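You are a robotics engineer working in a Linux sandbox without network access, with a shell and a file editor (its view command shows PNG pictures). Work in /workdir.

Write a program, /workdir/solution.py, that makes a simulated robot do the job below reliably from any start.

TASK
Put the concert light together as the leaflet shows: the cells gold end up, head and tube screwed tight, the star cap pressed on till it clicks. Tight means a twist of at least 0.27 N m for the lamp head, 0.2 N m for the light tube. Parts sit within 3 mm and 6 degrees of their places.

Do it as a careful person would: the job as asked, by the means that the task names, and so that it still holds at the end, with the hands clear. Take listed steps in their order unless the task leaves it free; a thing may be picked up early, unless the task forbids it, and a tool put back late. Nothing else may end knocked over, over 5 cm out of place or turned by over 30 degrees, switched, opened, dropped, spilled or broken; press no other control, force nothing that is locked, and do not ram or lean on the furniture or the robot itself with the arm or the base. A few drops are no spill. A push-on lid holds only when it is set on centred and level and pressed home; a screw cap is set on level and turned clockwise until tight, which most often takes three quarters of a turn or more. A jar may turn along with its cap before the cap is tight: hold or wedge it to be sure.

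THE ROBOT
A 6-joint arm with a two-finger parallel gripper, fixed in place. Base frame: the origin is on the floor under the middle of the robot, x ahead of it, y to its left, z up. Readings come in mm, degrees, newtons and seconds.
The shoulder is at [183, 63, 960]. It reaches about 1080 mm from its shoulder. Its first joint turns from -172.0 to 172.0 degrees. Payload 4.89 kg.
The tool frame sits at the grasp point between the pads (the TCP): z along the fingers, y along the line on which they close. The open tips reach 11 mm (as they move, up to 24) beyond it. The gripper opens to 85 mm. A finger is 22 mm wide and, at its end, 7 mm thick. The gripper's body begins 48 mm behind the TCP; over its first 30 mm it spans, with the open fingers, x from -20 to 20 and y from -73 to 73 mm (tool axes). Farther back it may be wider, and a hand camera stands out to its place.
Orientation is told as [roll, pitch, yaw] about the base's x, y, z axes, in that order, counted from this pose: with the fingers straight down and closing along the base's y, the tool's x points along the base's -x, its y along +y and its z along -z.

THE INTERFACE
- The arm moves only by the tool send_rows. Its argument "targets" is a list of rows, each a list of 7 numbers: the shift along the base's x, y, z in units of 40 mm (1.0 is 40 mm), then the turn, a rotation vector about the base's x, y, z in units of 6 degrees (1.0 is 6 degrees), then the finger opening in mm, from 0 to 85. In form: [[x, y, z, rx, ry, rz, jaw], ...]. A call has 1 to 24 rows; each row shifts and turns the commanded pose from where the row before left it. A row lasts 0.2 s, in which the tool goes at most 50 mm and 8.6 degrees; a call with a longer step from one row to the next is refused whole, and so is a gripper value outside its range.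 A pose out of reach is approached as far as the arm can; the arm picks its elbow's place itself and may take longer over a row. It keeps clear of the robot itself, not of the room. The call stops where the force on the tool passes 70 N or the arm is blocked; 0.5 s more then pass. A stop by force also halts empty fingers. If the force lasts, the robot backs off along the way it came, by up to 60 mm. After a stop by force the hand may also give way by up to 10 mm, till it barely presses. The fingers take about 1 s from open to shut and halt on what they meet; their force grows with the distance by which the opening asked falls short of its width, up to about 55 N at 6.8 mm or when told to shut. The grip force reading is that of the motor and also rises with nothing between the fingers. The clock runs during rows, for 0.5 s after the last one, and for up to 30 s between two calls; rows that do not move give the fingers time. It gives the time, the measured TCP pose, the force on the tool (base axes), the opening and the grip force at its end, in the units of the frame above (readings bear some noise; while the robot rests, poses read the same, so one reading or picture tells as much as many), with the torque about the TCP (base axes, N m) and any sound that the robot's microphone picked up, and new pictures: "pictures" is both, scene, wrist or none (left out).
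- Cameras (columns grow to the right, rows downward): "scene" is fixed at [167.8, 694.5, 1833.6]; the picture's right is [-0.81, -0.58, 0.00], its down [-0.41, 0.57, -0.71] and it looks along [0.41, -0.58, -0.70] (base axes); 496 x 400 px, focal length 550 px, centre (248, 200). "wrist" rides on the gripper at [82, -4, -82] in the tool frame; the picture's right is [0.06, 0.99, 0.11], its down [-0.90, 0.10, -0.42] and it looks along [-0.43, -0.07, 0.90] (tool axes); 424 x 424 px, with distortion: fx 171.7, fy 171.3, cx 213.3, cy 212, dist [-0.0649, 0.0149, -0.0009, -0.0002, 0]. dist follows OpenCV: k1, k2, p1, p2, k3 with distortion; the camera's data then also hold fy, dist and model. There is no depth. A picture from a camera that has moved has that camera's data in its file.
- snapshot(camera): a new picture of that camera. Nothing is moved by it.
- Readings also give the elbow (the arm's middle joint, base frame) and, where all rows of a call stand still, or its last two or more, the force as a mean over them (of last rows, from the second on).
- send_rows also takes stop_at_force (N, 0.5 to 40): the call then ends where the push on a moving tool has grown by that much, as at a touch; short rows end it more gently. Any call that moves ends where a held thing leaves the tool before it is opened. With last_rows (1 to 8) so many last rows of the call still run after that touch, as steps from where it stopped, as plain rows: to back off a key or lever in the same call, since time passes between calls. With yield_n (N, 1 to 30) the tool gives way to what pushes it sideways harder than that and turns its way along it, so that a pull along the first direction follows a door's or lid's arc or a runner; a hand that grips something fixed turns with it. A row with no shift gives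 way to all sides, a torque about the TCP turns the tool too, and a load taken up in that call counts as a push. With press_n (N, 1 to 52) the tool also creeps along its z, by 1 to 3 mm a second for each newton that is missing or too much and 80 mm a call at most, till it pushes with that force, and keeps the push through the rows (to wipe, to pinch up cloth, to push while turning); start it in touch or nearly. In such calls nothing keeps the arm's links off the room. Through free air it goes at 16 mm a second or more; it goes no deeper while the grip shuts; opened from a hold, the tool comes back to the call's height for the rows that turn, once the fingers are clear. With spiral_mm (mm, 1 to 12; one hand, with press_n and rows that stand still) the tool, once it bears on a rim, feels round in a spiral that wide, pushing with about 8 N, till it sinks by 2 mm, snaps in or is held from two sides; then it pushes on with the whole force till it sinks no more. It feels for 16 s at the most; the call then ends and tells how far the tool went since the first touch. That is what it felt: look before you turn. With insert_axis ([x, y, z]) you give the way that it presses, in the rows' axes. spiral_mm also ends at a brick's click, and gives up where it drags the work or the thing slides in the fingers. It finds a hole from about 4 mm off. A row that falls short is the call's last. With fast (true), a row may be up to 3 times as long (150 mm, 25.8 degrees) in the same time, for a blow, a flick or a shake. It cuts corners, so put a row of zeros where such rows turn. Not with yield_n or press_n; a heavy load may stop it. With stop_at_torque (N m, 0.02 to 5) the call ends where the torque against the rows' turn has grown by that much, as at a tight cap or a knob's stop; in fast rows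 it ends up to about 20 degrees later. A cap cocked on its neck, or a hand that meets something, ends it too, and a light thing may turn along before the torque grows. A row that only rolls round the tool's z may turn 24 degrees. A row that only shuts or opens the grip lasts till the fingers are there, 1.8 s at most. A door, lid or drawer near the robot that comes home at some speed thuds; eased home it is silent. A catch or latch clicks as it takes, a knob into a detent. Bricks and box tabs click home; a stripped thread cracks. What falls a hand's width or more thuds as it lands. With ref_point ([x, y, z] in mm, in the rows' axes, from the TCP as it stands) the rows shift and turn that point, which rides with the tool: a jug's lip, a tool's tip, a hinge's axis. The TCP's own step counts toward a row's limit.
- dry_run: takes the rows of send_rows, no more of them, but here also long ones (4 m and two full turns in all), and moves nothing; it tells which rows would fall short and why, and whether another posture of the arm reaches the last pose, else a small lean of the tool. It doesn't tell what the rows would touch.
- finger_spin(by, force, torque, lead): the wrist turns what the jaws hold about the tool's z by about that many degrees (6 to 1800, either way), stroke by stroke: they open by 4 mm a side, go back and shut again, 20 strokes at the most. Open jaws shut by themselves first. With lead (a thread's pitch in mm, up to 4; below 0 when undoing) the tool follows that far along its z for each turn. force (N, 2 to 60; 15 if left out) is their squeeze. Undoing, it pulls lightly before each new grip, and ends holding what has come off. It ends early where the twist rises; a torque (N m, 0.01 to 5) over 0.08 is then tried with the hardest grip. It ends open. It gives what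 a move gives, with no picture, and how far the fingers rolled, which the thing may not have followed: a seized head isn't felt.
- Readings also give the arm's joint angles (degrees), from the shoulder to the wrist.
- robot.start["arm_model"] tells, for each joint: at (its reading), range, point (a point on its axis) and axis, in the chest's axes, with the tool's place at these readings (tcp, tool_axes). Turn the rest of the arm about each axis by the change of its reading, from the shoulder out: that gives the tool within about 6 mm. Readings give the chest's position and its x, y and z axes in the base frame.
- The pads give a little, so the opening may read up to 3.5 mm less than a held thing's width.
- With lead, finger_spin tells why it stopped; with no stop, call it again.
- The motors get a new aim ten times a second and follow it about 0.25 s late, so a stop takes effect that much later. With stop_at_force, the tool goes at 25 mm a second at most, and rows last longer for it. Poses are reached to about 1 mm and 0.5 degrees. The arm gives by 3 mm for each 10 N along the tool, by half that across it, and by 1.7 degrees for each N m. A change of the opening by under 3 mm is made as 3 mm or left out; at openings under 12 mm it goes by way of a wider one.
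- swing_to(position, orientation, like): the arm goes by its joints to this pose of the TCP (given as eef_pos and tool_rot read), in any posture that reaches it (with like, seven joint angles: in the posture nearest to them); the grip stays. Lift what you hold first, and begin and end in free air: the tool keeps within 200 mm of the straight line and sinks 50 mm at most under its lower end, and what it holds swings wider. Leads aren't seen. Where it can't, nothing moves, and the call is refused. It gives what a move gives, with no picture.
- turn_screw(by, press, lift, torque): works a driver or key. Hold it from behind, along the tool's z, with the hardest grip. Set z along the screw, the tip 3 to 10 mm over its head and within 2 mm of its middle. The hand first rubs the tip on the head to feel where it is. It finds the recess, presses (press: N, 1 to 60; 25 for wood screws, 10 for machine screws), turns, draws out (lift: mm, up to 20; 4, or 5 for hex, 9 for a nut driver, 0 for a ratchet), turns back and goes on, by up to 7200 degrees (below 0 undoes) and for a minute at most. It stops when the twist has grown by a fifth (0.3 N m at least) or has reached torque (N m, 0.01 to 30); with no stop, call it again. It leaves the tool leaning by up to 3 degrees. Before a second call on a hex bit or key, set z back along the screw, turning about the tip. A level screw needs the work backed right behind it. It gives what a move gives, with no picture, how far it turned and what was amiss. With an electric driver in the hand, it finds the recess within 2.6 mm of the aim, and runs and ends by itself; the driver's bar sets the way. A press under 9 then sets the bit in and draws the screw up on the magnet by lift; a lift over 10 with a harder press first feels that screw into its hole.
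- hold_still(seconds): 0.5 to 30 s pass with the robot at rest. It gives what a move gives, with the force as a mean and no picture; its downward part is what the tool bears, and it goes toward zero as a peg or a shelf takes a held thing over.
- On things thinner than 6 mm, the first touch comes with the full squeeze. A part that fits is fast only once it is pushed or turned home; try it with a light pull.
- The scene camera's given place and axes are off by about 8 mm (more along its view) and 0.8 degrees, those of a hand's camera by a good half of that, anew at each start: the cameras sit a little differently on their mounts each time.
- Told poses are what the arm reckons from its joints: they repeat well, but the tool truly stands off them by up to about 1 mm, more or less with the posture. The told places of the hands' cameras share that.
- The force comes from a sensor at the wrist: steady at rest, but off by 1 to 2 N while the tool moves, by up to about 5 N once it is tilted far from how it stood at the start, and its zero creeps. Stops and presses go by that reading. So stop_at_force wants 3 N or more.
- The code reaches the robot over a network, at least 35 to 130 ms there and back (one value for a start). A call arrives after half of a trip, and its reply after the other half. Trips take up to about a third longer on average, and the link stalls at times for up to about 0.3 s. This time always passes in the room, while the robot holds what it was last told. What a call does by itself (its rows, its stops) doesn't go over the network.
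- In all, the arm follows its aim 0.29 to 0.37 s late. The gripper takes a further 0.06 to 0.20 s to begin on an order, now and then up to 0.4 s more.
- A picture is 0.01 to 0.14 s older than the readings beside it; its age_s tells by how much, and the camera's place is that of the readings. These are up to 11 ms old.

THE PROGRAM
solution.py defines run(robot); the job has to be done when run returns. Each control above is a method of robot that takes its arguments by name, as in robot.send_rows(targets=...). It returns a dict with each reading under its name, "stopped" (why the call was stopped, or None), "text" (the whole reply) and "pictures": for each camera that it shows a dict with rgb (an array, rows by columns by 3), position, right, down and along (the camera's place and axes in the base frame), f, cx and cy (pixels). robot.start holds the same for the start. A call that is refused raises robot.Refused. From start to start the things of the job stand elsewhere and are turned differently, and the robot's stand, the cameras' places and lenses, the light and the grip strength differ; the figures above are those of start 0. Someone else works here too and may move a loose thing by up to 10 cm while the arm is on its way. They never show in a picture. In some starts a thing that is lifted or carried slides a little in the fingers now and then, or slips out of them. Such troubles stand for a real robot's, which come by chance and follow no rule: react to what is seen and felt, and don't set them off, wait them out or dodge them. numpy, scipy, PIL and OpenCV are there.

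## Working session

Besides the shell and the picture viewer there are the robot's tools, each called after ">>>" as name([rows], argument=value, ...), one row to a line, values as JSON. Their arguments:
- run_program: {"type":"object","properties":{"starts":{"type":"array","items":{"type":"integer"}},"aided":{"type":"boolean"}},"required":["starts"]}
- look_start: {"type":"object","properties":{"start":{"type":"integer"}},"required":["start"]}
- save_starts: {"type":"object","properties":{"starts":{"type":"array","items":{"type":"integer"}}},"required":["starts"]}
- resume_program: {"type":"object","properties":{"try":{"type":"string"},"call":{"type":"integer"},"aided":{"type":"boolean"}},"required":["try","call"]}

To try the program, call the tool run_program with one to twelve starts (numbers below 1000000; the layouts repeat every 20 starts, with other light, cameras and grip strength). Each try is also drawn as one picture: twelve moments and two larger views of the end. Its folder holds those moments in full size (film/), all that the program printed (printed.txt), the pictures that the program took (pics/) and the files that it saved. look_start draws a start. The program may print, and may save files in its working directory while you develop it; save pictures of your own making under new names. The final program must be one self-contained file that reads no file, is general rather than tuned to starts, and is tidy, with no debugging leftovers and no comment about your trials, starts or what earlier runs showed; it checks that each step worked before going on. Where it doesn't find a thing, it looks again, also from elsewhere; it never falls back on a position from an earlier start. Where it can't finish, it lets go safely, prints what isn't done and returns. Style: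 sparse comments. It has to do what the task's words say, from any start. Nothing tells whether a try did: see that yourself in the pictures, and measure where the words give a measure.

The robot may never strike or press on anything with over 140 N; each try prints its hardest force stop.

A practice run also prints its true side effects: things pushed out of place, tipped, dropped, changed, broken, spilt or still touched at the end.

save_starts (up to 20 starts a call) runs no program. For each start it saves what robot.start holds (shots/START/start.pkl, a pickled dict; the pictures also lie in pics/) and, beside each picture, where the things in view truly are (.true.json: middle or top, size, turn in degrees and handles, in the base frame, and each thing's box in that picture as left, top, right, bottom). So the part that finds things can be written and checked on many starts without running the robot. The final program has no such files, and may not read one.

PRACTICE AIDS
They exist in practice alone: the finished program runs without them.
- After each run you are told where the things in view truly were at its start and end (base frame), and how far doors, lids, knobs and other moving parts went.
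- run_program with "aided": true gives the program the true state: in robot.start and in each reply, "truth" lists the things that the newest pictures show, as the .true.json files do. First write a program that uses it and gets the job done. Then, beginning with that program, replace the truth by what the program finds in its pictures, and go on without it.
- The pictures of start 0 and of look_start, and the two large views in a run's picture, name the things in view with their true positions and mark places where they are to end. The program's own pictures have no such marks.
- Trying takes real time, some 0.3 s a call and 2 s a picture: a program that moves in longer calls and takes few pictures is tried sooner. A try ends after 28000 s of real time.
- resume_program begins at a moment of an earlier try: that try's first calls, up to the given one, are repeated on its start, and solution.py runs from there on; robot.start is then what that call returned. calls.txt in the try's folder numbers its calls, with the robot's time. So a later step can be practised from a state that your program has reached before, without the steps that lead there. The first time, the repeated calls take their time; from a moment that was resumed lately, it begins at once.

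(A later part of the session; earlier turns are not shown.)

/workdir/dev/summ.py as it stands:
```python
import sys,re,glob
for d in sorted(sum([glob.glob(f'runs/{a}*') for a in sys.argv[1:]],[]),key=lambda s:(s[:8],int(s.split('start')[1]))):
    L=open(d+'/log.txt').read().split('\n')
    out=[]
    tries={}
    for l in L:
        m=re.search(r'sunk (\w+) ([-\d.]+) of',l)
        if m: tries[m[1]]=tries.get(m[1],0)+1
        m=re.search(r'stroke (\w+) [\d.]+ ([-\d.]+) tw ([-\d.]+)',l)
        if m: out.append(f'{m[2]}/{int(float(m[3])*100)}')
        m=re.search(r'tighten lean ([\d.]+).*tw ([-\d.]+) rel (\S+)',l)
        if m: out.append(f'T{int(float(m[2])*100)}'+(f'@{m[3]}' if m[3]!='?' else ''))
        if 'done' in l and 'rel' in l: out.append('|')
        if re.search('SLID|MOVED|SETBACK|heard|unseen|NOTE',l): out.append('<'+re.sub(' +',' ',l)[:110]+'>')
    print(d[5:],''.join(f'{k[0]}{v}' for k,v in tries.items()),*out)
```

>>> run_program(starts=[0,3,5,6,8,9,10,11,13,14], aided=true)

```text
start 0: the program ran to its end; ended at 795 s after 555 calls; force stops 0; side effects: none; picture: runs/042_start0/film.png
truly, at the start (base frame, mm): slim cell middle [778.0, 282.0, 763.0], turned 41.0 degrees; slim cell middle [772.0, 243.0, 763.0], turned 15.0 degrees; slim cell middle [766.0, 203.0, 763.0], turned 86.0 degrees; glitter rod middle [760.0, 161.0, 788.0], turned -38.0 degrees; lamp head middle [698.0, -162.0, 758.0], turned -120.0 degrees; light tube middle [848.0, -53.0, 753.0], turned 163.0 degrees; star cap middle [976.0, -250.0, 745.0], turned 147.0 degrees
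truly, at the end (base frame, mm): glitter rod middle [706.0, -39.0, 900.0], turned 41.0 degrees; lamp head middle [706.0, -39.0, 841.0], turned -111.0 degrees; light tube middle [706.0, -39.0, 907.0], turned -33.0 degrees; star cap middle [706.0, -39.0, 965.0], turned 170.0 degrees

start 3: the program crashed; ended at 520 s after 365 calls; force stops 0; side effects: none; picture: runs/042_start3/film.png
truly, at the start (base frame, mm): slim cell middle [753.0, -74.0, 759.0], turned -80.0 degrees; slim cell middle [733.0, -112.0, 759.0], turned -154.0 degrees; slim cell middle [713.0, -150.0, 759.0], turned -42.0 degrees; glitter rod middle [692.0, -190.0, 786.0], turned 101.0 degrees; lamp head middle [626.0, -430.0, 755.0], turned 163.0 degrees; light tube middle [781.0, -363.0, 749.0], turned 81.0 degrees; star cap middle [602.0, -538.0, 741.0], turned -85.0 degrees
truly, at the end (base frame, mm): glitter rod middle [659.0, -290.0, 907.0], turned 138.0 degrees; lamp head middle [660.0, -290.0, 843.0], turned 85.0 degrees; light tube middle [781.0, -363.0, 749.0], turned 81.0 degrees; star cap middle [602.0, -538.0, 741.0], turned -85.0 degrees; light grip middle [660.0, -290.0, 784.0], turned -4.0 degrees; leaflet middle [977.0, -380.0, 860.0], turned -95.0 degrees; cell holder middle [723.0, -131.0, 743.0], turned -118.0 degrees
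Traceback (most recent call last):
  File "solution.py", line 678, in run
    _run(_Spy(robot))
    ~~~~^^^^^^^^^^^^^
  File "solution.py", line 626, in run
    step()
    ~~~~^^
  File "solution.py", line 601, in fit_tube
    held = self.insert(self.take("tube"), head.top, 6 * head.scale, 86 * head.scale)
                       ~~~~~~~~~^^^^^^^^
  File "solution.py", line 413, in take
    self.relocate(name, part)
    ~~~~~~~~~~~~~^^^^^^^^^^^^
  File "solution.py", line 431, in relocate
    q = shifted(choice[0], spot - part.middle, angle)
                ~~~~~~^^^
TypeError: 'NoneType' object is not subscriptable

start 5: the program ran to its end; ended at 805 s after 544 calls; force stops 0; side effects: none; picture: runs/042_start5/film.png
truly, at the start (base frame, mm): slim cell middle [592.0, 61.0, 761.0], turned 116.0 degrees; slim cell middle [611.0, 25.0, 761.0], turned -117.0 degrees; slim cell middle [630.0, -11.0, 761.0], turned -1.0 degrees; glitter rod middle [651.0, -49.0, 787.0], turned 10.0 degrees; lamp head middle [842.0, -44.0, 757.0], turned 9.0 degrees; light tube middle [695.0, -272.0, 751.0], turned 116.0 degrees; star cap middle [878.0, -305.0, 744.0], turned 40.0 degrees; cell holder middle [621.0, 7.0, 746.0], turned -62.0 degrees
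truly, at the end (base frame, mm): glitter rod middle [732.0, -138.0, 900.0], turned -43.0 degrees; lamp head middle [732.0, -138.0, 840.0], turned 146.0 degrees; light tube middle [732.0, -138.0, 907.0], turned -90.0 degrees; star cap middle [732.0, -138.0, 965.0], turned 62.0 degrees

start 6: the program ran to its end; ended at 789 s after 532 calls; force stops 0; side effects: none; picture: runs/042_start6/film.png
truly, at the start (base frame, mm): slim cell middle [566.0, -13.0, 761.0], turned -122.0 degrees; slim cell middle [544.0, -45.0, 761.0], turned 80.0 degrees; slim cell middle [523.0, -78.0, 761.0], turned 67.0 degrees; glitter rod middle [500.0, -113.0, 786.0], turned 98.0 degrees; lamp head middle [820.0, -413.0, 757.0], turned 82.0 degrees; light tube middle [583.0, -546.0, 752.0], turned -43.0 degrees; star cap middle [526.0, -254.0, 744.0], turned -48.0 degrees
truly, at the end (base frame, mm): glitter rod middle [632.0, -192.0, 896.0], turned 98.0 degrees; lamp head middle [632.0, -192.0, 838.0], turned -127.0 degrees; light tube middle [632.0, -192.0, 903.0], turned -120.0 degrees; star cap middle [632.0, -192.0, 959.0], turned -21.0 degrees; cell holder middle [533.0, -62.0, 746.0], turned -124.0 degrees; light grip middle [632.0, -192.0, 784.0], turned -128.0 degrees

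start 8: the program ran to its end; ended at 603 s after 425 calls; force stops 0; side effects: none; picture: runs/042_start8/film.png
truly, at the start (base frame, mm): slim cell middle [515.0, 36.0, 765.0], turned -77.0 degrees; slim cell middle [546.0, 12.0, 765.0], turned 159.0 degrees; slim cell middle [576.0, -13.0, 765.0], turned -50.0 degrees; glitter rod middle [608.0, -39.0, 790.0], turned -71.0 degrees; lamp head middle [720.0, -170.0, 761.0], turned -162.0 degrees; light tube middle [690.0, -388.0, 755.0], turned -82.0 degrees; star cap middle [521.0, -202.0, 748.0], turned -28.0 degrees
truly, at the end (base frame, mm): glitter rod middle [613.0, -211.0, 900.0], turned -72.0 degrees; lamp head middle [613.0, -211.0, 842.0], turned 130.0 degrees; light tube middle [704.0, -384.0, 755.0], turned -81.0 degrees; star cap middle [521.0, -202.0, 748.0], turned -28.0 degrees; light grip middle [613.0, -211.0, 788.0], turned 12.0 degrees; leaflet middle [911.0, -146.0, 865.0], turned -105.0 degrees; cell holder middle [561.0, -1.0, 750.0], turned -39.0 degrees
gave up: the arm was stopped on its way (stopped in row 3: the held thing left the tool; the commanded pose is now the measured one)

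start 9: the program crashed; ended at 185 s after 135 calls; force stops 0; side effects: none; picture: runs/042_start9/film.png
truly, at the start (base frame, mm): slim cell middle [523.0, 274.0, 763.0], turned -119.0 degrees; slim cell middle [530.0, 237.0, 763.0], turned 85.0 degrees; slim cell middle [538.0, 199.0, 763.0], turned -157.0 degrees; glitter rod middle [546.0, 159.0, 787.0], turned -107.0 degrees; lamp head middle [590.0, -209.0, 759.0], turned 108.0 degrees; light tube middle [540.0, -100.0, 754.0], turned 180.0 degrees; star cap middle [666.0, -322.0, 746.0], turned 165.0 degrees; cell holder middle [534.0, 218.0, 748.0], turned -79.0 degrees
truly, at the end (base frame, mm): slim cell middle [625.0, -15.0, 819.0], turned 137.0 degrees; slim cell middle [614.0, -9.0, 819.0], turned -80.0 degrees; glitter rod middle [546.0, 159.0, 787.0], turned -107.0 degrees; lamp head middle [590.0, -209.0, 759.0], turned 108.0 degrees; light tube middle [540.0, -100.0, 754.0], turned 180.0 degrees; star cap middle [666.0, -322.0, 746.0], turned 165.0 degrees; light grip middle [618.0, -15.0, 785.0], turned -86.0 degrees; leaflet middle [767.0, 140.0, 870.0], turned -85.0 degrees; cell holder middle [534.0, 218.0, 748.0], turned -79.0 degrees
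Traceback (most recent call last):
  File "solution.py", line 678, in run
    _run(_Spy(robot))
    ~~~~^^^^^^^^^^^^^
  File "solution.py", line 626, in run
    step()
    ~~~~^^
  File "solution.py", line 623, in <lambda>
    for step in [lambda k=k: job.fit_cell(k) for k in range(3)] + [job.fit_head, job.fit_rod, job.fit_tube, job.fit_cap]:
                             ~~~~~~~~~~~~^^^
  File "solution.py", line 526, in fit_cell
    held = self.insert(self.take(f"cell {k + 1}"), mouth, 15 * grip.scale, 12 * bool(k))
                       ~~~~~~~~~^^^^^^^^^^^^^^^^^
  File "solution.py", line 409, in take
    part = self.sight.find(name)
  File "solution.py", line 340, in find
    p = self.part(kind, self.cells[int(name[-1]) - 1] if kind == 'cell' else None)
                        ~~~~~~~~~~^^^^^^^^^^^^^^^^^^^
IndexError: list index out of range

start 10: the program ran to its end; ended at 754 s after 500 calls; force stops 0; side effects: none; picture: runs/042_start10/film.png
truly, at the start (base frame, mm): slim cell middle [431.0, 162.0, 763.0], turned -169.0 degrees; slim cell middle [421.0, 125.0, 763.0], turned 164.0 degrees; slim cell middle [411.0, 89.0, 763.0], turned 150.0 degrees; glitter rod middle [401.0, 51.0, 787.0], turned 142.0 degrees; lamp head middle [532.0, 46.0, 759.0], turned -101.0 degrees; light tube middle [523.0, -292.0, 753.0], turned -180.0 degrees; star cap middle [443.0, -101.0, 746.0], turned 43.0 degrees; cell holder middle [416.0, 107.0, 748.0], turned -105.0 degrees
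truly, at the end (base frame, mm): glitter rod middle [549.0, -57.0, 892.0], turned 99.0 degrees; lamp head middle [549.0, -57.0, 836.0], turned 87.0 degrees; light tube middle [549.0, -57.0, 898.0], turned -61.0 degrees; star cap middle [549.0, -57.0, 952.0], turned 71.0 degrees; light grip middle [549.0, -57.0, 784.0], turned -174.0 degrees

start 11: the program ran to its end; ended at 658 s after 462 calls; force stops 0; side effects: wr tube is still touched; picture: runs/042_start11/film.png
truly, at the start (base frame, mm): slim cell middle [708.0, 113.0, 764.0], turned -34.0 degrees; slim cell middle [708.0, 74.0, 764.0], turned 96.0 degrees; slim cell middle [708.0, 35.0, 764.0], turned 117.0 degrees; glitter rod middle [708.0, -5.0, 788.0], turned 77.0 degrees; lamp head middle [615.0, -473.0, 760.0], turned 58.0 degrees; light tube middle [600.0, -257.0, 754.0], turned -161.0 degrees; star cap middle [796.0, -149.0, 747.0], turned -152.0 degrees; light grip middle [693.0, -124.0, 786.0], turned -89.0 degrees
truly, at the end (base frame, mm): glitter rod middle [692.0, -124.0, 896.0], turned 71.0 degrees; lamp head middle [692.0, -124.0, 839.0], turned -77.0 degrees; light tube middle [691.0, -124.0, 916.0], turned 74.0 degrees; star cap middle [796.0, -149.0, 747.0], turned -152.0 degrees; light grip middle [692.0, -124.0, 786.0], turned -172.0 degrees; cell holder middle [708.0, 55.0, 749.0], turned -90.0 degrees; leaflet middle [949.0, -49.0, 865.0], turned -88.0 degrees
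gave up: the tube did not go into its seat

start 13: the program ran to its end; ended at 868 s after 578 calls; force stops 0; side effects: none; picture: runs/042_start13/film.png
truly, at the start (base frame, mm): slim cell middle [511.0, 142.0, 774.0], turned 126.0 degrees; slim cell middle [519.0, 105.0, 774.0], turned 94.0 degrees; slim cell middle [528.0, 69.0, 774.0], turned 14.0 degrees; glitter rod middle [537.0, 31.0, 797.0], turned 8.0 degrees; lamp head middle [526.0, -163.0, 770.0], turned -89.0 degrees; light tube middle [608.0, -281.0, 764.0], turned -111.0 degrees; star cap middle [646.0, -410.0, 757.0], turned 145.0 degrees; light grip middle [603.0, -121.0, 795.0], turned -88.0 degrees
truly, at the end (base frame, mm): glitter rod middle [603.0, -120.0, 901.0], turned 76.0 degrees; lamp head middle [603.0, -120.0, 846.0], turned 117.0 degrees; light tube middle [603.0, -120.0, 908.0], turned -89.0 degrees; star cap middle [603.0, -120.0, 961.0], turned 179.0 degrees; light grip middle [603.0, -120.0, 795.0], turned 39.0 degrees

start 14: the program ran to its end; ended at 804 s after 554 calls; force stops 0; side effects: none; picture: runs/042_start14/film.png
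truly, at the start (base frame, mm): slim cell middle [594.0, 123.0, 763.0], turned -158.0 degrees; slim cell middle [584.0, 84.0, 763.0], turned 25.0 degrees; slim cell middle [575.0, 44.0, 763.0], turned -166.0 degrees; glitter rod middle [565.0, 3.0, 789.0], turned -123.0 degrees; lamp head middle [634.0, -183.0, 759.0], turned -23.0 degrees; light tube middle [527.0, -177.0, 753.0], turned -66.0 degrees; star cap middle [674.0, -302.0, 746.0], turned -13.0 degrees; light grip middle [630.0, -48.0, 787.0], turned -87.0 degrees
truly, at the end (base frame, mm): glitter rod middle [629.0, -47.0, 903.0], turned -149.0 degrees; lamp head middle [630.0, -47.0, 842.0], turned 81.0 degrees; light tube middle [630.0, -47.0, 909.0], turned -116.0 degrees; star cap middle [630.0, -47.0, 967.0], turned 22.0 degrees; light grip middle [630.0, -47.0, 787.0], turned 178.0 degrees
```

>>> run_program(starts=[15,16,17,18,19,1,2,4,7,12], aided=true)

```text
start 15: the program ran to its end; ended at 738 s after 505 calls; force stops 0; side effects: none; picture: runs/043_start15/film.png
truly, at the start (base frame, mm): slim cell middle [572.0, -1.0, 765.0], turned -176.0 degrees; slim cell middle [589.0, -36.0, 765.0], turned -24.0 degrees; slim cell middle [606.0, -70.0, 765.0], turned 67.0 degrees; glitter rod middle [624.0, -107.0, 789.0], turned 31.0 degrees; lamp head middle [359.0, -657.0, 761.0], turned -42.0 degrees; light tube middle [514.0, -447.0, 756.0], turned 1.0 degrees; star cap middle [410.0, -546.0, 748.0], turned 175.0 degrees; light grip middle [517.0, -309.0, 787.0], turned -99.0 degrees; leaflet middle [815.0, -315.0, 883.0], turned -112.0 degrees
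truly, at the end (base frame, mm): glitter rod middle [517.0, -310.0, 897.0], turned -52.0 degrees; lamp head middle [517.0, -310.0, 840.0], turned 126.0 degrees; light tube middle [517.0, -310.0, 904.0], turned -118.0 degrees; star cap middle [517.0, -310.0, 959.0], turned -151.0 degrees; light grip middle [517.0, -310.0, 787.0], turned 153.0 degrees

start 16: the program ran to its end; ended at 706 s after 486 calls; force stops 0; side effects: none; picture: runs/043_start16/film.png
truly, at the start (base frame, mm): slim cell middle [631.0, 252.0, 759.0], turned 67.0 degrees; slim cell middle [654.0, 218.0, 759.0], turned 6.0 degrees; slim cell middle [677.0, 184.0, 759.0], turned -120.0 degrees; glitter rod middle [702.0, 148.0, 785.0], turned -172.0 degrees; lamp head middle [546.0, -105.0, 755.0], turned -75.0 degrees; light tube middle [671.0, -327.0, 749.0], turned 160.0 degrees; star cap middle [659.0, -168.0, 741.0], turned 37.0 degrees
truly, at the end (base frame, mm): glitter rod middle [668.0, -47.0, 901.0], turned 20.0 degrees; lamp head middle [668.0, -47.0, 839.0], turned -12.0 degrees; light tube middle [668.0, -47.0, 908.0], turned -92.0 degrees; star cap middle [668.0, -47.0, 967.0], turned 63.0 degrees

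start 17: the program ran to its end; ended at 783 s after 561 calls; force stops 0; side effects: none; picture: runs/043_start17/film.png
truly, at the start (base frame, mm): slim cell middle [533.0, 240.0, 774.0], turned -49.0 degrees; slim cell middle [529.0, 199.0, 774.0], turned -3.0 degrees; slim cell middle [524.0, 158.0, 774.0], turned -45.0 degrees; glitter rod middle [519.0, 115.0, 800.0], turned 95.0 degrees; lamp head middle [766.0, 42.0, 770.0], turned 162.0 degrees; light tube middle [587.0, -165.0, 764.0], turned 63.0 degrees; star cap middle [809.0, -178.0, 756.0], turned 78.0 degrees; light grip middle [664.0, 11.0, 797.0], turned -80.0 degrees
truly, at the end (base frame, mm): glitter rod middle [663.0, 11.0, 915.0], turned 155.0 degrees; lamp head middle [663.0, 12.0, 854.0], turned 19.0 degrees; light tube middle [663.0, 12.0, 922.0], turned -149.0 degrees; star cap middle [663.0, 12.0, 981.0], turned 104.0 degrees

start 18: the program ran to its end; ended at 761 s after 511 calls; force stops 0; side effects: none; picture: runs/043_start18/film.png
truly, at the start (base frame, mm): slim cell middle [534.0, 70.0, 759.0], turned -125.0 degrees; slim cell middle [551.0, 32.0, 759.0], turned -21.0 degrees; slim cell middle [568.0, -5.0, 759.0], turned -24.0 degrees; glitter rod middle [586.0, -45.0, 785.0], turned -175.0 degrees; lamp head middle [713.0, -74.0, 754.0], turned 75.0 degrees; light tube middle [526.0, -266.0, 749.0], turned 5.0 degrees; star cap middle [721.0, -298.0, 741.0], turned 96.0 degrees; cell holder middle [560.0, 14.0, 743.0], turned -65.0 degrees
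truly, at the end (base frame, mm): glitter rod middle [654.0, -194.0, 900.0], turned -27.0 degrees; lamp head middle [654.0, -194.0, 839.0], turned 154.0 degrees; light tube middle [654.0, -194.0, 907.0], turned -14.0 degrees; star cap middle [654.0, -194.0, 966.0], turned 56.0 degrees

start 19: the program crashed; ended at 528 s after 363 calls; force stops 0; side effects: none; picture: runs/043_start19/film.png
truly, at the start (base frame, mm): slim cell middle [539.0, 61.0, 774.0], turned -44.0 degrees; slim cell middle [540.0, 23.0, 774.0], turned -106.0 degrees; slim cell middle [541.0, -16.0, 774.0], turned 79.0 degrees; glitter rod middle [541.0, -57.0, 799.0], turned 57.0 degrees; lamp head middle [655.0, -300.0, 770.0], turned 172.0 degrees; light tube middle [699.0, -185.0, 765.0], turned -7.0 degrees; star cap middle [496.0, -334.0, 758.0], turned 37.0 degrees
truly, at the end (base frame, mm): glitter rod middle [619.0, -174.0, 908.0], turned 64.0 degrees; lamp head middle [619.0, -174.0, 850.0], turned -15.0 degrees; light tube middle [699.0, -185.0, 765.0], turned -7.0 degrees; star cap middle [496.0, -334.0, 758.0], turned 37.0 degrees; light grip middle [619.0, -174.0, 796.0], turned -22.0 degrees; leaflet middle [888.0, -30.0, 886.0], turned -105.0 degrees; cell holder middle [540.0, 3.0, 760.0], turned -89.0 degrees
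Traceback (most recent call last):
  File "solution.py", line 678, in run
    _run(_Spy(robot))
    ~~~~^^^^^^^^^^^^^
  File "solution.py", line 626, in run
    step()
    ~~~~^^
  File "solution.py", line 601, in fit_tube
    held = self.insert(self.take("tube"), head.top, 6 * head.scale, 86 * head.scale)
                       ~~~~~~~~~^^^^^^^^
  File "solution.py", line 413, in take
    self.relocate(name, part)
    ~~~~~~~~~~~~~^^^^^^^^^^^^
  File "solution.py", line 431, in relocate
    q = shifted(choice[0], spot - part.middle, angle)
                ~~~~~~^^^
TypeError: 'NoneType' object is not subscriptable

start 1: the program ran to its end; ended at 616 s after 449 calls; force stops 0; side effects: wr tube is still touched; picture: runs/043_start1/film.png
truly, at the start (base frame, mm): slim cell middle [597.0, -21.0, 763.0], turned -106.0 degrees; slim cell middle [587.0, -59.0, 763.0], turned 20.0 degrees; slim cell middle [577.0, -98.0, 763.0], turned -147.0 degrees; glitter rod middle [566.0, -138.0, 788.0], turned 76.0 degrees; lamp head middle [624.0, -408.0, 759.0], turned 118.0 degrees; light tube middle [524.0, -487.0, 753.0], turned 123.0 degrees; star cap middle [397.0, -414.0, 746.0], turned -70.0 degrees; light grip middle [540.0, -240.0, 786.0], turned -99.0 degrees
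truly, at the end (base frame, mm): glitter rod middle [539.0, -239.0, 899.0], turned 95.0 degrees; lamp head middle [539.0, -239.0, 840.0], turned -14.0 degrees; light tube middle [537.0, -239.0, 919.0], turned 73.0 degrees; star cap middle [397.0, -414.0, 746.0], turned -70.0 degrees; light grip middle [539.0, -239.0, 786.0], turned 53.0 degrees; cell holder middle [582.0, -79.0, 748.0], turned -105.0 degrees; leaflet middle [819.0, -303.0, 861.0], turned -94.0 degrees
gave up: the tube did not go into its seat

start 2: the program ran to its end; ended at 880 s after 593 calls; force stops 0; side effects: wr tube was dropped, not set down; picture: runs/043_start2/film.png
truly, at the start (base frame, mm): slim cell middle [579.0, 42.0, 762.0], turned 1.0 degrees; slim cell middle [578.0, 4.0, 762.0], turned 156.0 degrees; slim cell middle [577.0, -35.0, 762.0], turned 39.0 degrees; glitter rod middle [577.0, -75.0, 786.0], turned -129.0 degrees; lamp head middle [649.0, -525.0, 758.0], turned -30.0 degrees; light tube middle [496.0, -355.0, 752.0], turned -91.0 degrees; star cap middle [350.0, -586.0, 745.0], turned 6.0 degrees; light grip middle [559.0, -268.0, 784.0], turned -96.0 degrees
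truly, at the end (base frame, mm): glitter rod middle [559.0, -268.0, 893.0], turned -34.0 degrees; lamp head middle [559.0, -268.0, 836.0], turned -71.0 degrees; light tube middle [559.0, -268.0, 900.0], turned -82.0 degrees; star cap middle [559.0, -268.0, 954.0], turned 54.0 degrees; light grip middle [559.0, -268.0, 784.0], turned 89.0 degrees

start 4: the program ran to its end; ended at 708 s after 510 calls; force stops 0; side effects: none; picture: runs/043_start4/film.png
truly, at the start (base frame, mm): slim cell middle [601.0, 157.0, 768.0], turned -63.0 degrees; slim cell middle [592.0, 116.0, 768.0], turned 158.0 degrees; slim cell middle [584.0, 76.0, 768.0], turned -148.0 degrees; glitter rod middle [575.0, 33.0, 794.0], turned -150.0 degrees; lamp head middle [499.0, -201.0, 764.0], turned -130.0 degrees; light tube middle [372.0, -464.0, 758.0], turned 155.0 degrees; star cap middle [420.0, -197.0, 750.0], turned -168.0 degrees; light grip middle [578.0, -162.0, 791.0], turned -100.0 degrees
truly, at the end (base frame, mm): glitter rod middle [578.0, -162.0, 910.0], turned 22.0 degrees; lamp head middle [578.0, -162.0, 848.0], turned -163.0 degrees; light tube middle [578.0, -162.0, 917.0], turned -107.0 degrees; star cap middle [578.0, -162.0, 976.0], turned -137.0 degrees; light grip middle [578.0, -162.0, 791.0], turned -100.0 degrees

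start 7: the program ran to its end; ended at 794 s after 551 calls; force stops 0; side effects: none; picture: runs/043_start7/film.png
truly, at the start (base frame, mm): slim cell middle [384.0, -135.0, 772.0], turned -57.0 degrees; slim cell middle [386.0, -175.0, 772.0], turned -143.0 degrees; slim cell middle [388.0, -214.0, 772.0], turned -84.0 degrees; glitter rod middle [390.0, -256.0, 797.0], turned 81.0 degrees; lamp head middle [409.0, -594.0, 768.0], turned 16.0 degrees; light tube middle [539.0, -328.0, 763.0], turned 179.0 degrees; star cap middle [288.0, -584.0, 755.0], turned -83.0 degrees; light grip middle [450.0, -352.0, 795.0], turned -104.0 degrees; cell holder middle [387.0, -195.0, 757.0], turned -87.0 degrees
truly, at the end (base frame, mm): glitter rod middle [450.0, -351.0, 908.0], turned -145.0 degrees; lamp head middle [450.0, -351.0, 849.0], turned 1.0 degrees; light tube middle [450.0, -351.0, 914.0], turned -144.0 degrees; star cap middle [450.0, -351.0, 971.0], turned -44.0 degrees; cell holder middle [387.0, -195.0, 757.0], turned -87.0 degrees; light grip middle [450.0, -351.0, 795.0], turned 165.0 degrees

start 12: the program ran to its end; ended at 830 s after 547 calls; force stops 0; side effects: none; picture: runs/043_start12/film.png
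truly, at the start (base frame, mm): slim cell middle [456.0, -14.0, 773.0], turned 72.0 degrees; slim cell middle [460.0, -54.0, 773.0], turned 126.0 degrees; slim cell middle [464.0, -94.0, 773.0], turned 56.0 degrees; glitter rod middle [469.0, -135.0, 798.0], turned -21.0 degrees; lamp head middle [561.0, -347.0, 769.0], turned -147.0 degrees; light tube middle [604.0, -430.0, 763.0], turned -157.0 degrees; star cap middle [488.0, -517.0, 756.0], turned 3.0 degrees; cell holder middle [462.0, -74.0, 758.0], turned -84.0 degrees; leaflet middle [757.0, -179.0, 871.0], turned -89.0 degrees
truly, at the end (base frame, mm): glitter rod middle [591.0, -208.0, 910.0], turned -157.0 degrees; lamp head middle [591.0, -209.0, 851.0], turned -55.0 degrees; light tube middle [591.0, -209.0, 917.0], turned -98.0 degrees; star cap middle [591.0, -209.0, 974.0], turned 45.0 degrees; cell holder middle [462.0, -74.0, 758.0], turned -84.0 degrees; light grip middle [591.0, -209.0, 796.0], turned -7.0 degrees
```

```bash
cd /workdir; python dev/summ.py 042 043 | sed 's/@-\?[0-9]*//g'
```

```text
042_start0 c3h1r1t2c1 1.4/2 1.4/4 1.6/3 1.2/5 0.3/22 T21 T38 T50 T74 | 1.2/1 1.3/3 1.2/4 1.4/2 0.4/18 T22 T20 T37 T34 T50 T55 | <[502] MOVED cap [ 976. -250. 736.] [ 913. -239. 736.]> <[544] heard: snap>
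042_start3 c3h1r1 1.2/5 1.2/4 1.4/4 1.7/4 0.4/17 T20 T40 T52 T31 T31 T46 | <[365] NOTE relocating tube>
042_start5 c3h1r1t2c1 1.3/1 1.2/3 1.4/2 1.2/15 T21 T39 T66 T60 | <[402] in hand tube [ 1.14 -0.4 -1.45] tilt 0 SLID> 1.3/2 1.5/2 1.4/1 1.3/14 T31 T35 T70 T77 | <[533] heard: snap>
042_start6 c3h1r1t2c1 1.5/3 1.4/3 1.0/18 0.2/17 T19 T35 T39 T44 T37 T40 T37 T32 T21 T32 | <[386] in hand tube [-2.77 0.57 0.45] tilt 0 SLID> 1.5/0 1.6/0 1.3/12 1.1/14 T19 T18 T32 T40 T37 T42 | <[521] heard: snap>
042_start8 c3h5r1 <[187] MOVED head [ 720. -170. 739.23] [ 710. -249. 739.23]> 1.6/3 1.0/4 1.2/2 1.3/2 0.6/30 T8 T25 T25 T49 T47 | <[422] heard: thud> <[422] SETBACK the arm was stopped on its way (stopped in row 3: the held thing left the tool; the commanded po>
042_start9 c2
042_start10 c3h1r1t2c1 1.0/1 1.0/4 1.2/3 1.0/22 T33 T60 T56 | 1.4/1 0.9/3 1.1/0 1.0/24 T42 T44 | <[489] heard: snap>
042_start11 c3h1r1t14 1.2/4 1.1/4 1.3/4 1.5/23 T25 T35 T40 T43 T59 T57 | <[377] in hand tube [ 1.03 0.19 -2.19] tilt 1 SLID> <[459] SETBACK the tube did not go into its seat>
042_start13 c3h7r1t2c1 1.4/1 2.7/3 3.2/2 0.5/15 T16 T36 T31 T34 T37 T30 T28 T16 T30 T25 | 3.0/0 1.7/1 2.1/1 1.0/16 T37 T28 T39 T41 | <[567] heard: snap>
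042_start14 c3h3r1t1c1 2.0/3 1.9/3 1.8/17 0.8/20 T15 T27 T22 T36 T27 T36 T30 T36 T39 T37 | 1.8/3 1.7/3 1.2/16 0.6/17 T22 T27 T26 T25 T40 T36 T47 | <[543] heard: snap>
043_start1 c3h1r1t14 1.5/4 1.0/5 1.4/4 0.5/16 T40 T49 T45 | <[446] SETBACK the tube did not go into its seat>
043_start2 c3h5r1t1c1 10.4/3 <[241] heard: thud> 5.1/4 8.8/5 9.6/3 6.3/14 T13 T15 T25 T25 T16 T25 T40 T30 T39 T30 | <[413] in hand tube [-0.58 0.29 -2.14] tilt 0 SLID> 16.1/1 14.7/2 17.9/2 16.6/2 17.2/16 T17 T34 T17 T37 T40 T27 T33 T26 T37 T40 | <[582] heard: snap>
043_start4 c3h1r1t1c1 1.6/-3 1.3/5 1.4/3 1.0/14 T12 T31 T52 T11 T82 | 1.7/4 1.5/4 1.3/3 1.4/17 T16 T23 T27 T42 T47 | <[499] heard: snap>
043_start7 c3h2r1t3c1 1.0/6 1.2/2 1.7/2 0.6/19 T42 T30 T28 T26 T141 T78 | 1.6/2 1.0/3 1.3/3 0.8/18 T15 T28 T36 T35 T44 T48 | <[540] heard: snap>
043_start12 c3h6r1t1c1 1.6/3 1.3/3 1.4/4 1.3/21 T16 T68 T95 | 1.2/1 1.1/5 1.3/3 0.7/22 T16 T25 T39 T45 | <[536] heard: snap>
043_start15 c3h1r1t1c1 1.0/6 1.2/5 1.4/4 1.0/20 T21 T39 T63 T60 | 2.1/-4 1.4/4 2.0/1 1.5/18 T19 T22 T30 T56 T46 | <[494] heard: snap>
043_start16 c3h1r1t1c1 1.4/3 1.0/5 1.4/2 0.7/23 T32 T59 T51 | 1.4/4 1.1/6 1.2/3 0.7/16 T26 T37 T30 T84 T69 | <[475] heard: snap>
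043_start17 c3h3r1t4c1 1.7/4 1.4/2 1.8/3 0.5/20 T18 T40 T37 T38 T28 T24 T33 T35 T42 T54 | 1.7/2 1.7/4 2.8/3 2.8/17 T18 T21 T20 T23 T27 T25 T25 T22 T37 T22 | <[550] heard: snap>
043_start18 c3h1r1t1c1 1.2/4 1.3/2 1.3/2 1.5/4 0.5/28 T44 T59 T72 | 1.5/2 1.3/3 1.2/2 1.3/1 0.5/28 T30 T42 T51 | <[500] heard: snap>
043_start19 c3h1r1 1.1/3 1.2/1 1.6/1 0.6/23 T12 T27 T33 T30 T33 T28 T37 T39 T44 T43 | <[363] NOTE relocating tube>
```

```bash
cd /workdir && awk '$1>=232 && $1<=246' runs/043_start2/moves.txt | cut -c1-220; echo; awk '$1>=408 && $1<=440' runs/043_start2/moves.txt | cut -c1-200; grep -n "tube" runs/043_start2/log.txt | head -20
```

```text
232 fit_head.screw.regrip.settle.follow 318.8 [559.2, -268.7, 848.6] [0.2, 0.1, 108.2] F [0.2, -0.3, 0.1] T [0.06, 0.04, 0.03] o 50.9 
233 fit_head.screw.regrip.settle.follow 320.3 [558.6, -267.7, 848.6] [0.2, 0.1, 108.1] F [-0.2, -0.5, -0.3] T [0.07, -0.03, 0.03] o 50.9 
234 fit_head.screw.regrip.grip 321.7 [558.6, -267.7, 848.7] [0.2, 0.1, 108.1] F [-0.3, -0.8, 0.0] T [0.1, -0.05, 0.03] o 35.8 
235 fit_head.screw.press 323.6 [559.3, -268.8, 840.3] [0.1, 0.5, 108.0] F [-2.6, 0.0, 23.0] T [0.16, 0.03, -0.03] o 35.8 
236 fit_head.screw.roll 328.3 [559.1, -268.4, 829.9] [0.5, 0.2, 168.1] F [-3.1, 1.4, 27.7] T [0.18, 0.05, 0.06] o 35.5 
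238 fit_head.screw.ease 329.5 [559.0, -268.1, 830.0] [0.6, 0.0, 168.0] F [1.3, -1.4, 4.5] T [0.03, -0.11, 0.01] o 35.5 
239 fit_head.screw.ease 330.5 [559.0, -268.1, 830.1] [0.5, -0.2, 168.0] F [0.8, -1.3, 2.8] T [0.1, -0.06, 0.01] o 35.5 
240 fit_head.screw.regrip.travel.move.follow 332.2 [558.6, -267.5, 909.4] [0.5, -0.4, 168.0] F [-0.2, -0.9, -1.5] T [0.13, -0.01, 0.01] o 35.5 
241 fit_head.screw.regrip.travel.move.follow 337.7 [558.8, -267.4, 904.5] [-0.2, 0.2, -2.4] F [-0.6, -1.0, -0.2] T [0.15, -0.08, 0.01] o 57.9 ['heard: thud']
242 fit_head.screw.regrip.travel.move.follow 341.4 [558.7, -267.6, 901.7] [-0.3, 0.4, 108.4] F [-0.2, -0.3, -0.4] T [0.06, -0.02, 0.03] o 57.9 
243 fit_head.screw.regrip.travel.move.follow 342.4 [559.0, -267.7, 898.3] [0.3, 0.0, 107.8] F [-0.5, -0.4, 0.3] T [0.07, -0.08, 0.03] o 57.9 
244 fit_head.screw.regrip.move.follow 345.3 [559.0, -267.8, 848.2] [-0.2, -0.1, 108.3] F [-0.2, 0.2, 0.8] T [0.0, -0.03, 0.02] o 57.9 
245 fit_head.screw.regrip.grip 347.4 [559.0, -267.8, 848.3] [-0.2, -0.1, 108.3] F [-0.3, 0.2, 0.9] T [0.0, -0.03, 0.02] o 35.8 
246 fit_head.screw.press 349.3 [559.6, -269.3, 845.9] [-0.2, 0.3, 108.4] F [-3.8, 1.9, 27.9] T [-0.01, 0.1, 0.05] o 35.5 

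408 fit_tube.take.pick.move.follow 577.0 [483.6, -354.8, 793.1] [0.1, 35.0, 179.1] F [0.4, -0.6, -0.5] T [0.03, 0.01, 0.03] o 32.0 
409 fit_tube.take.pick.move.follow 578.5 [483.6, -354.5, 833.5] [0.1, 35.0, 179.1] F [-0.3, -1.2, -0.8] T [0.13, -0.09, 0.09] o 32.0 
411 fit_tube.insert.travel.move.follow 581.1 [483.4, -354.5, 1022.3] [0.1, 35.0, 179.1] F [0.1, -0.7, -1.2] T [0.04, -0.09, 0.05] o 32.0 
412 fit_tube.insert.travel.move.follow 586.5 [547.7, -262.6, 1022.6] [-0.1, -55.0, -26.8] F [-0.4, -1.7, -0.3] T [0.09, -0.06, 0.2] o 31.7 
414 fit_tube.insert.move.follow 588.1 [550.0, -262.9, 1005.3] [0.0, -55.0, -26.9] F [-0.5, -1.0, -0.4] T [0.05, -0.08, 0.13] o 31.7 
415 fit_tube.insert.move.follow 592.4 [549.6, -262.7, 922.5] [0.0, -55.0, -26.9] F [-0.4, -1.8, 0.2] T [0.14, 0.0, 0.19] o 31.7 
416 fit_tube.insert.settle.follow 593.9 [550.1, -263.8, 922.3] [-0.2, -55.0, -26.7] F [0.3, -1.4, -0.3] T [0.07, -0.01, 0.12] o 31.7 
417 fit_tube.insert.settle.follow 595.4 [550.2, -263.7, 921.9] [-0.2, -54.9, -26.6] F [-0.8, -1.4, -0.3] T [0.08, -0.09, 0.19] o 31.7 
418 fit_tube.insert.settle.follow 596.8 [550.2, -263.6, 922.7] [-0.1, -54.8, -26.8] F [0.0, -1.5, -0.2] T [0.09, -0.01, 0.14] o 31.7 
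419 fit_tube.insert.settle.follow 598.3 [549.3, -263.7, 921.9] [0.1, -55.2, -27.0] F [-0.9, -1.4, -0.6] T [0.06, -0.13, 0.2] o 31.7 
420 fit_tube.insert.settle.follow 599.8 [549.5, -263.9, 922.3] [0.3, -54.9, -27.1] F [0.0, -1.6, 0.7] T [0.13, 0.08, 0.16] o 31.7 
421 fit_tube.insert.settle.follow 601.3 [550.2, -263.5, 922.0] [0.1, -54.9, -27.0] F [-0.2, -1.6, -0.2] T [0.11, -0.03, 0.17] o 31.7 
422 fit_tube.insert.settle.follow 602.8 [550.3, -263.4, 922.0] [0.0, -54.9, -26.9] F [-0.3, -0.9, -0.1] T [0.05, -0.03, 0.1] o 31.7 
423 fit_tube.insert.settle.follow 604.2 [549.5, -263.8, 922.1] [0.2, -55.0, -27.2] F [-0.2, -1.5, -0.2] T [0.1, -0.03, 0.17] o 31.7 
425 fit_tube.insert.lower 606.1 [549.0, -264.1, 915.6] [0.2, -55.1, -27.2] F [-0.1, -1.5, 0.3] T [0.08, -0.13, 0.2] o 31.7 ['stopped in row 6: the force on the tool changed by as much as was asked; th
427 fit_tube.release.grip 607.4 [548.9, -264.0, 915.6] [0.2, -55.1, -27.2] F [-0.6, -1.3, 0.2] T [0.09, -0.05, 0.18] o 48.3 
428 fit_tube.release.move.follow 608.7 [505.5, -241.5, 949.6] [0.2, -55.1, -27.2] F [0.0, -1.6, 0.9] T [0.15, 0.05, 0.17] o 48.3 
429 fit_tube.screw.regrip.travel.move.follow 609.8 [505.8, -241.1, 979.8] [0.3, -55.0, -27.2] F [0.1, -1.9, 0.1] T [0.12, -0.01, 0.18] o 48.3 
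430 fit_tube.screw.regrip.travel.move.follow 615.3 [558.5, -267.9, 999.2] [-0.2, -0.3, 108.1] F [-1.1, 0.6, 0.1] T [-0.07, -0.15, 0.02] o 54.4 
431 fit_tube.screw.regrip.travel.move.follow 616.2 [558.6, -267.9, 999.2] [-0.2, -0.3, 108.0] F [-1.1, 0.9, 0.2] T [-0.1, -0.15, 0.02] o 54.4 
432 fit_tube.screw.regrip.travel.move.follow 617.3 [558.5, -267.9, 991.3] [0.2, 0.3, 108.0] F [-0.8, -1.0, 0.2] T [0.14, -0.1, 0.03] o 54.4 
433 fit_tube.screw.regrip.move.follow 620.1 [558.9, -268.4, 945.4] [0.3, -0.2, 108.5] F [-0.1, -0.3, -0.4] T [0.05, -0.01, 0.04] o 54.4 
434 fit_tube.screw.regrip.grip 621.6 [559.0, -268.4, 945.5] [0.0, -0.2, 108.5] F [-0.8, -0.5, -0.1] T [0.1, -0.13, 0.03] o 32.0 
435 fit_tube.screw.press 623.5 [559.1, -269.0, 937.9] [0.0, 0.1, 108.6] F [-1.9, 1.0, 21.4] T [-0.03, 0.09, 0.05] o 32.0 
436 fit_tube.screw.roll 628.2 [558.7, -268.7, 921.8] [0.1, -1.0, 168.7] F [-3.7, 2.1, 29.4] T [0.31, 0.72, 0.05] o 30.4 
438 fit_tube.screw.ease 629.4 [558.4, -268.3, 922.0] [0.2, -0.7, 168.6] F [-1.6, -0.2, 9.3] T [0.16, 0.25, 0.02] o 30.4 
439 fit_tube.screw.ease 630.4 [558.2, -267.9, 922.1] [0.2, -0.7, 168.6] F [-0.9, -0.5, 2.7] T [0.09, 0.21, 0.03] o 30.4 
440 fit_tube.screw.regrip.travel.move.follow 632.0 [558.2, -267.2, 1001.7] [0.1, -0.3, 168.6] F [0.5, -0.1, -1.8] T [0.02, 0.07, 0.02] o 30.4 
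60:[407]   in hand tube [ 0.   -0.02  0.  ] tilt 90 
61:[410]   in hand tube [ 0.19 -0.72 -0.11] tilt 90 
62:[413]   in hand tube [-0.58  0.29 -2.14] tilt 0 SLID
63:[424]   in hand tube [0.36 0.56 0.36] tilt 0 
64:[425]   sunk tube 3.6 of 5.7 off [-0.28 -0.36]
65:[426]   in hand tube [-0.2   1.05  0.32] tilt 0 
66:[437]   stroke tube 937.9 16.1 tw 0.01 rel -93 low -171
67:[448]   stroke tube 936.8 14.7 tw 0.02 rel -18 low -174
68:[459]   stroke tube 939.9 17.9 tw 0.02 rel 50 low -170
69:[471]   stroke tube 938.6 16.6 tw 0.02 rel 122 low -170
70:[484]   stroke tube 936.2 17.2 tw 0.16 rel -3 low 28
```

```bash
cd /workdir && grep "tube" runs/043_start1/log.txt runs/042_start11/log.txt | cut -d: -f2- | cut -c1-120; ls runs/043_start1 | grep fit_tube
```

```text
[366]   in hand tube [0.   0.48 0.  ] tilt 90 
[369]   in hand tube [ 0.18  0.23 -0.6 ] tilt 92 
[372]   in hand tube [ 0.34 -0.1  -0.56] tilt 2 
[379]   in hand tube [-0.15 -0.   -0.03] tilt 2 
[380]   sunk tube -0.6 of 5.9 off [-0.15 -0.16]
[385]   sunk tube -0.5 of 5.9 off [-0.2   0.28]
[391]   sunk tube -0.7 of 5.9 off [0.49 0.22]
[398]   sunk tube -0.5 of 5.9 off [ 0.14 -0.79]
[405]   sunk tube -0.5 of 5.9 off [-0.57 -0.26]
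[408]   sunk tube -0.5 of 5.9 off [ 0.88 -0.61]
[411]   sunk tube -0.4 of 5.9 off [0.04 1.03]
[416]   sunk tube -0.7 of 5.9 off [-0.94  0.46]
[422]   sunk tube -0.7 of 5.9 off [-0.53 -0.93]
[427]   sunk tube -0.5 of 5.9 off [0.69 0.71]
[431]   sunk tube -0.5 of 5.9 off [ 0.92 -0.13]
[438]   sunk tube -0.3 of 5.9 off [-1.43  0.1 ]
[442]   sunk tube -0.3 of 5.9 off [-0.71  0.82]
[445]   sunk tube -0.6 of 5.9 off [-1.23 -0.3 ]
[446] SETBACK the tube did not go into its seat
[371]   in hand tube [0.   0.13 0.  ] tilt 90 
[374]   in hand tube [-0.18  0.16 -0.13] tilt 90 
[377]   in hand tube [ 1.03  0.19 -2.19] tilt 1 SLID
[382]   in hand tube [-0.71 -0.18 -0.4 ] tilt 1 
[383]   sunk tube 0.2 of 5.8 off [0.03 0.12]
[385]   sunk tube 0.4 of 5.8 off [ 0.23 -0.68]
[389]   sunk tube 0.1 of 5.8 off [-0.57  0.15]
[396]   sunk tube 0.3 of 5.8 off [ 0.49 -0.08]
[401]   sunk tube 0.2 of 5.8 off [-0.8  -0.62]
[404]   sunk tube 0.2 of 5.8 off [0.26 1.01]
[414]   sunk tube 0.6 of 5.8 off [0.38 0.65]
[419]   sunk tube 0.3 of 5.8 off [-0.01  1.23]
[421]   sunk tube 0.2 of 5.8 off [-0.51  1.35]
[427]   sunk tube 0.3 of 5.8 off [ 0.6  -0.61]
[436]   sunk tube 0.1 of 5.8 off [0.78 0.17]
[445]   sunk tube 0.1 of 5.8 off [ 0.23 -0.7 ]
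[450]   sunk tube 0.1 of 5.8 off [-1.7   0.92]
[458]   sunk tube 0.1 of 5.8 off [-0.87  0.73]
[459] SETBACK the tube did not go into its seat
075_fit_tube.measure.circle.pkl
076_fit_tube.measure.circle.pkl
077_fit_tube.measure.circle.pkl
078_fit_tube.take.find.pkl
079_fit_tube.take.find.pkl
080_fit_tube.take.find.pkl
081_fit_tube.take.pick.pkl
082_fit_tube.take.pick.pkl
083_fit_tube.take.pick.pkl
084_fit_tube.take.pick.pkl
085_fit_tube.insert.in_hand.pkl
086_fit_tube.insert.in_hand.pkl
```

```bash
cd /workdir && for r in 042_start13 043_start17 042_start6 043_start2; do echo $r; grep -E "stroke|tighten|done" runs/$r/log.txt | sed 's/  */ /g; s/tighten //; s/^\[[0-9]*\]//' | awk '/stroke/{s=$0; next} {if(s){print s; s=""} print}' | tr '\n' ';' | sed 's/done/\ndone/g'; echo; done; cat dev/turns.py
```

```text
042_start13
 stroke head 859.3 0.5 tw 0.15 rel 105 low 32; lean 6.1 F [ 2. -3. -37.] tw 0.16 rel 99 low 27; lean 7.6 F [ 1. -6. -37.] tw 0.36 rel 92 low 24; lean 9.9 F [ -3. -10. -36.] tw 0.31 rel 88 low 17; lean 9.6 F [ -4. -7. -38.] tw 0.34 rel 83 low 11; lean 10.3 F [ -8. -9. -38.] tw 0.37 rel 77 low 5; lean 10.3 F [ -9. -6. -36.] tw 0.3 rel 75 low -2; lean 10.7 F [-11. -5. -35.] tw 0.28 rel 73 low -8; lean 10.8 F [-10. -4. -28.] tw 0.16 rel 76 low -11; lean 10.9 F [-13. -3. -37.] tw 0.3 rel 77 low -19; lean 11.3 F [-15. -2. -39.] tw 0.25 rel 77 low -30; 
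done rel 81 low -35; stroke tube 953.1 1.0 tw 0.16 rel 155 low 171; lean 5.9 F [ -0. -3. -37.] tw 0.37 rel 155 low 153; lean 5.9 F [ -0. -3. -38.] tw 0.28 rel 154 low 141; lean 7.4 F [ -0. -3. -40.] tw 0.39 rel 154 low 129; lean 7.3 F [ -0. -3. -38.] tw 0.41 rel 154 low 117; 
done rel 154 low 117;
043_start17
 stroke head 865.4 0.5 tw 0.2 rel -18 low 83; lean 5.7 F [ 4. -4. -39.] tw 0.18 rel -23 low 76; lean 5.9 F [ 1. -5. -38.] tw 0.4 rel -27 low 68; lean 7.7 F [ -2. -7. -38.] tw 0.37 rel -30 low 61; lean 8.5 F [ -3. -8. -36.] tw 0.38 rel -33 low 55; lean 9.0 F [ -7. -9. -30.] tw 0.29 rel -33 low 51; lean 8.9 F [ -6. -6. -36.] tw 0.24 rel -32 low 49; lean 10.7 F [-12. -6. -39.] tw 0.33 rel -36 low 44; lean 10.8 F [-13. -5. -38.] tw 0.35 rel -37 low 35; lean 10.8 F [-13. -3. -39.] tw 0.42 rel -38 low 25; lean 11.2 F [-16. -1. -38.] tw 0.54 rel -38 low 14; 
done rel -32 low 6; stroke tube 970.1 2.8 tw 0.17 rel -167 low 149; lean 1.0 F [ 1. -2. -37.] tw 0.18 rel -168 low 136; lean 0.9 F [ 2. -2. -38.] tw 0.21 rel -167 low 123; lean 2.1 F [ -1. -4. -38.] tw 0.2 rel -167 low 110; lean 2.1 F [ -2. -3. -37.] tw 0.23 rel -168 low 98; lean 2.9 F [ -3. -4. -38.] tw 0.27 rel -167 low 85; lean 3.2 F [ -4. -5. -37.] tw 0.25 rel -168 low 72; lean 3.1 F [ -6. -4. -38.] tw 0.25 rel -167 low 59; lean 3.2 F [ -6. -4. -40.] tw 0.22 rel -168 low 45; lean 4.3 F [ -8. -2. -38.] tw 0.37 rel -168 low 33; lean 4.9 F [ -8. -2. -38.] tw 0.22 rel -168 low 21; 
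done rel -168 low 19;
042_start6
 stroke head 849.8 0.2 tw 0.17 rel 21 low -37; lean 4.9 F [ 4. -3. -40.] tw 0.19 rel 18 low -46; lean 7.5 F [ 4. -6. -39.] tw 0.35 rel 11 low -50; lean 8.3 F [ 1. -9. -41.] tw 0.39 rel 8 low -60; lean 8.7 F [ -1. -11. -38.] tw 0.44 rel 6 low -69; lean 8.8 F [ -5. -8. -34.] tw 0.37 rel 5 low -75; lean 10.5 F [ -8. -13. -38.] tw 0.4 rel 3 low -84; lean 10.7 F [-13. -9. -34.] tw 0.37 rel 1 low -88; lean 10.9 F [-14. -8. -35.] tw 0.32 rel 1 low -92; lean 11.1 F [-17. -7. -35.] tw 0.21 rel 2 low -99; lean 11.4 F [-19. -6. -40.] tw 0.32 rel 3 low -111; 
done rel 5 low -116; stroke tube 949.2 1.1 tw 0.14 rel 7 low -57; lean 2.5 F [ 3. -1. -38.] tw 0.19 rel 7 low -69; lean 3.4 F [ 2. -3. -38.] tw 0.18 rel 7 low -81; lean 4.8 F [ 1. -4. -38.] tw 0.32 rel 7 low -92; lean 5.6 F [ -1. -5. -38.] tw 0.4 rel 7 low -103; lean 5.9 F [ -1. -4. -40.] tw 0.37 rel 7 low -115; lean 7.0 F [ -2. -6. -39.] tw 0.42 rel 7 low -126; 
done rel 7 low -127;
043_start2
 stroke head 846.7 6.3 tw 0.14 rel -136 low 80; lean 5.1 F [ 4. -4. -39.] tw 0.13 rel -140 low 71; lean 6.4 F [ 6. -6. -39.] tw 0.15 rel -142 low 62; lean 7.7 F [ 2. -8. -40.] tw 0.25 rel -145 low 53; lean 8.4 F [ -1. -12. -38.] tw 0.25 rel -148 low 46; lean 8.3 F [ -1. -12. -38.] tw 0.16 rel -150 low 36; lean 9.5 F [ -8. -16. -38.] tw 0.25 rel -154 low 29; lean 9.7 F [ -8. -11. -41.] tw 0.4 rel -155 low 19; lean 10.4 F [-13. -10. -40.] tw 0.3 rel -158 low 12; lean 10.5 F [-14. -11. -40.] tw 0.39 rel -158 low 0; lean 10.7 F [-17. -8. -41.] tw 0.3 rel -160 low -9; 
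done rel -155 low -15; stroke tube 936.2 17.2 tw 0.16 rel -3 low 28; lean 3.7 F [ 2. -1. -41.] tw 0.17 rel -7 low 8; lean 5.7 F [ 3. -3. -40.] tw 0.34 rel -11 low 1; lean 5.6 F [ 2. -3. -40.] tw 0.17 rel -11 low -11; lean 6.8 F [ 1. -6. -37.] tw 0.37 rel -11 low -18; lean 6.8 F [ -2. -6. -36.] tw 0.4 rel -11 low -19; lean 7.1 F [ -4. -6. -38.] tw 0.27 rel -11 low -25; lean 6.9 F [ -4. -3. -42.] tw 0.33 rel -11 low -37; lean 7.5 F [ -7. -4. -41.] tw 0.26 rel -11 low -49; lean 7.6 F [ -7. -3. -41.] tw 0.37 rel -12 low -60; lean 8.5 F [-12. -5. -41.] tw 0.4 rel -12 low -72; 
done rel -11 low -73;
import sys,glob,pickle,re,numpy as np
for d in sorted(sum([glob.glob(f'runs/{a}*') for a in sys.argv[1:]],[])):
    L=open(d+'/log.txt').read().split('\n')
    P=[pickle.load(open(f,'rb')) for f in sorted(glob.glob(d+'/*insert*.pkl'))]
    for kind,names in (('head',('lamp head','light grip')),('tube',('light tube','lamp head'))):
        S=[(int(l[1:l.index(']')]),l) for l in L if f'stroke {kind}' in l]
        if not S: continue
        p=[p for p in P if p['call']<S[0][0]][-1]
        T={t['name']:t for t in p['truth']}
        r=T[names[0]]['yaw']-T[names[1]]['yaw']
        out=[]
        i=L.index(S[0][1])
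        while 'stroke' in L[i] or 'tighten' in L[i]:
            m=re.search(r'rel (-?\d+)',L[i])
            if m:
                n=int(m[1]); out.append(int((r-n+20)%360-20)); r=n
            i+=1
        print(d[5:],kind,out,sum(out),'size',T[names[0]]['size'],T[names[0]]['foot_top_z'][0]-T[names[1]]['foot_top_z'][1])
```

```bash
cd /workdir && python dev/turns.py 042 043 | sed 's/size.*\] / dz /; s/, / /g'
```

```text
042_start0 head [299 299 299 299 82 5 6 3 3] 1295  dz -7.0
042_start0 tube [298 299 299 300 85 1 -1 0 0 0 0] 1281  dz -5.0
042_start10 head [299 299 299 276 9 10 7] 1199  dz -7.0
042_start10 tube [299 299 299 275 1 0] 1173  dz -5.0
042_start11 head [299 298 298 262 6 4 7 4 5 4] 1187  dz -7.0
042_start13 head [298 297 296 62 6 7 4 5 6 2 2 -3 -1 0] 981  dz -8.0
042_start13 tube [294 299 301 63 0 1 0 0] 958  dz -5.0
042_start14 head [300 299 278 12 2 4 1 5 1 2 1 2 1 1] 909  dz -8.0
042_start14 tube [298 298 290 -1 1 -1 0 0 0 0 1] 886  dz -7.0
042_start3 head [300 299 300 299 80 5 5 4 0 0 3] 1295  dz -7.0
042_start5 head [299 300 299 283 8 6 5 2] 1202  dz -7.0
042_start5 tube [299 300 299 271 9 7 0 1] 1186  dz -5.0
042_start6 head [300 299 290 7 3 7 3 2 1 2 2 0 -1 -1] 914  dz -8.0
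042_start6 tube [299 300 291 3 0 0 0 0 0 0] 893  dz -7.0
042_start8 head [299 299 299 299 82 2 6 1 5 3] 1295  dz -7.0
043_start1 head [299 300 299 121 8 -1 1] 1027  dz -7.0
043_start12 head [297 298 298 200 4 0 0] 1097  dz -8.0
043_start12 tube [299 298 300 201 1 -1 0 0] 1098  dz -6.0
043_start15 head [300 300 299 284 8 8 7 6] 1212  dz -7.0
043_start15 tube [295 300 302 284 4 3 1 -1 1] 1189  dz -4.0
043_start16 head [298 299 299 191 7 7 1] 1102  dz -8.0
043_start16 tube [299 299 299 182 4 8 0 0 0] 1091  dz -5.0
043_start17 head [300 299 300 107 5 4 3 3 0 -1 4 1 1 0] 1026  dz -8.0
043_start17 tube [297 300 303 107 1 -1 0 1 -1 1 -1 1 0 0] 1008  dz -6.0
043_start18 head [299 298 299 300 119 6 9 7] 1337  dz -7.0
043_start18 tube [298 300 300 298 114 0 0 -1] 1309  dz -4.0
043_start19 head [300 299 299 87 4 7 3 0 2 0 5 1 1 0] 1008  dz -8.0
043_start2 head [290] 290  dz -7.0
043_start2 tube [316 285 292 288 125 4 4 0 0 0 0 0 0 1 0] 1315  dz -4.0
043_start4 head [298 299 298 174 5 2 0 0 0] 1076  dz -8.0
043_start4 tube [297 299 299 169 5 7 0 0 1] 1077  dz -6.0
043_start7 head [299 299 297 138 0 0 0 0 0 1] 1034  dz -7.0
043_start7 tube [299 299 299 133 4 0 0 -1 1 -1] 1033  dz -6.0
```

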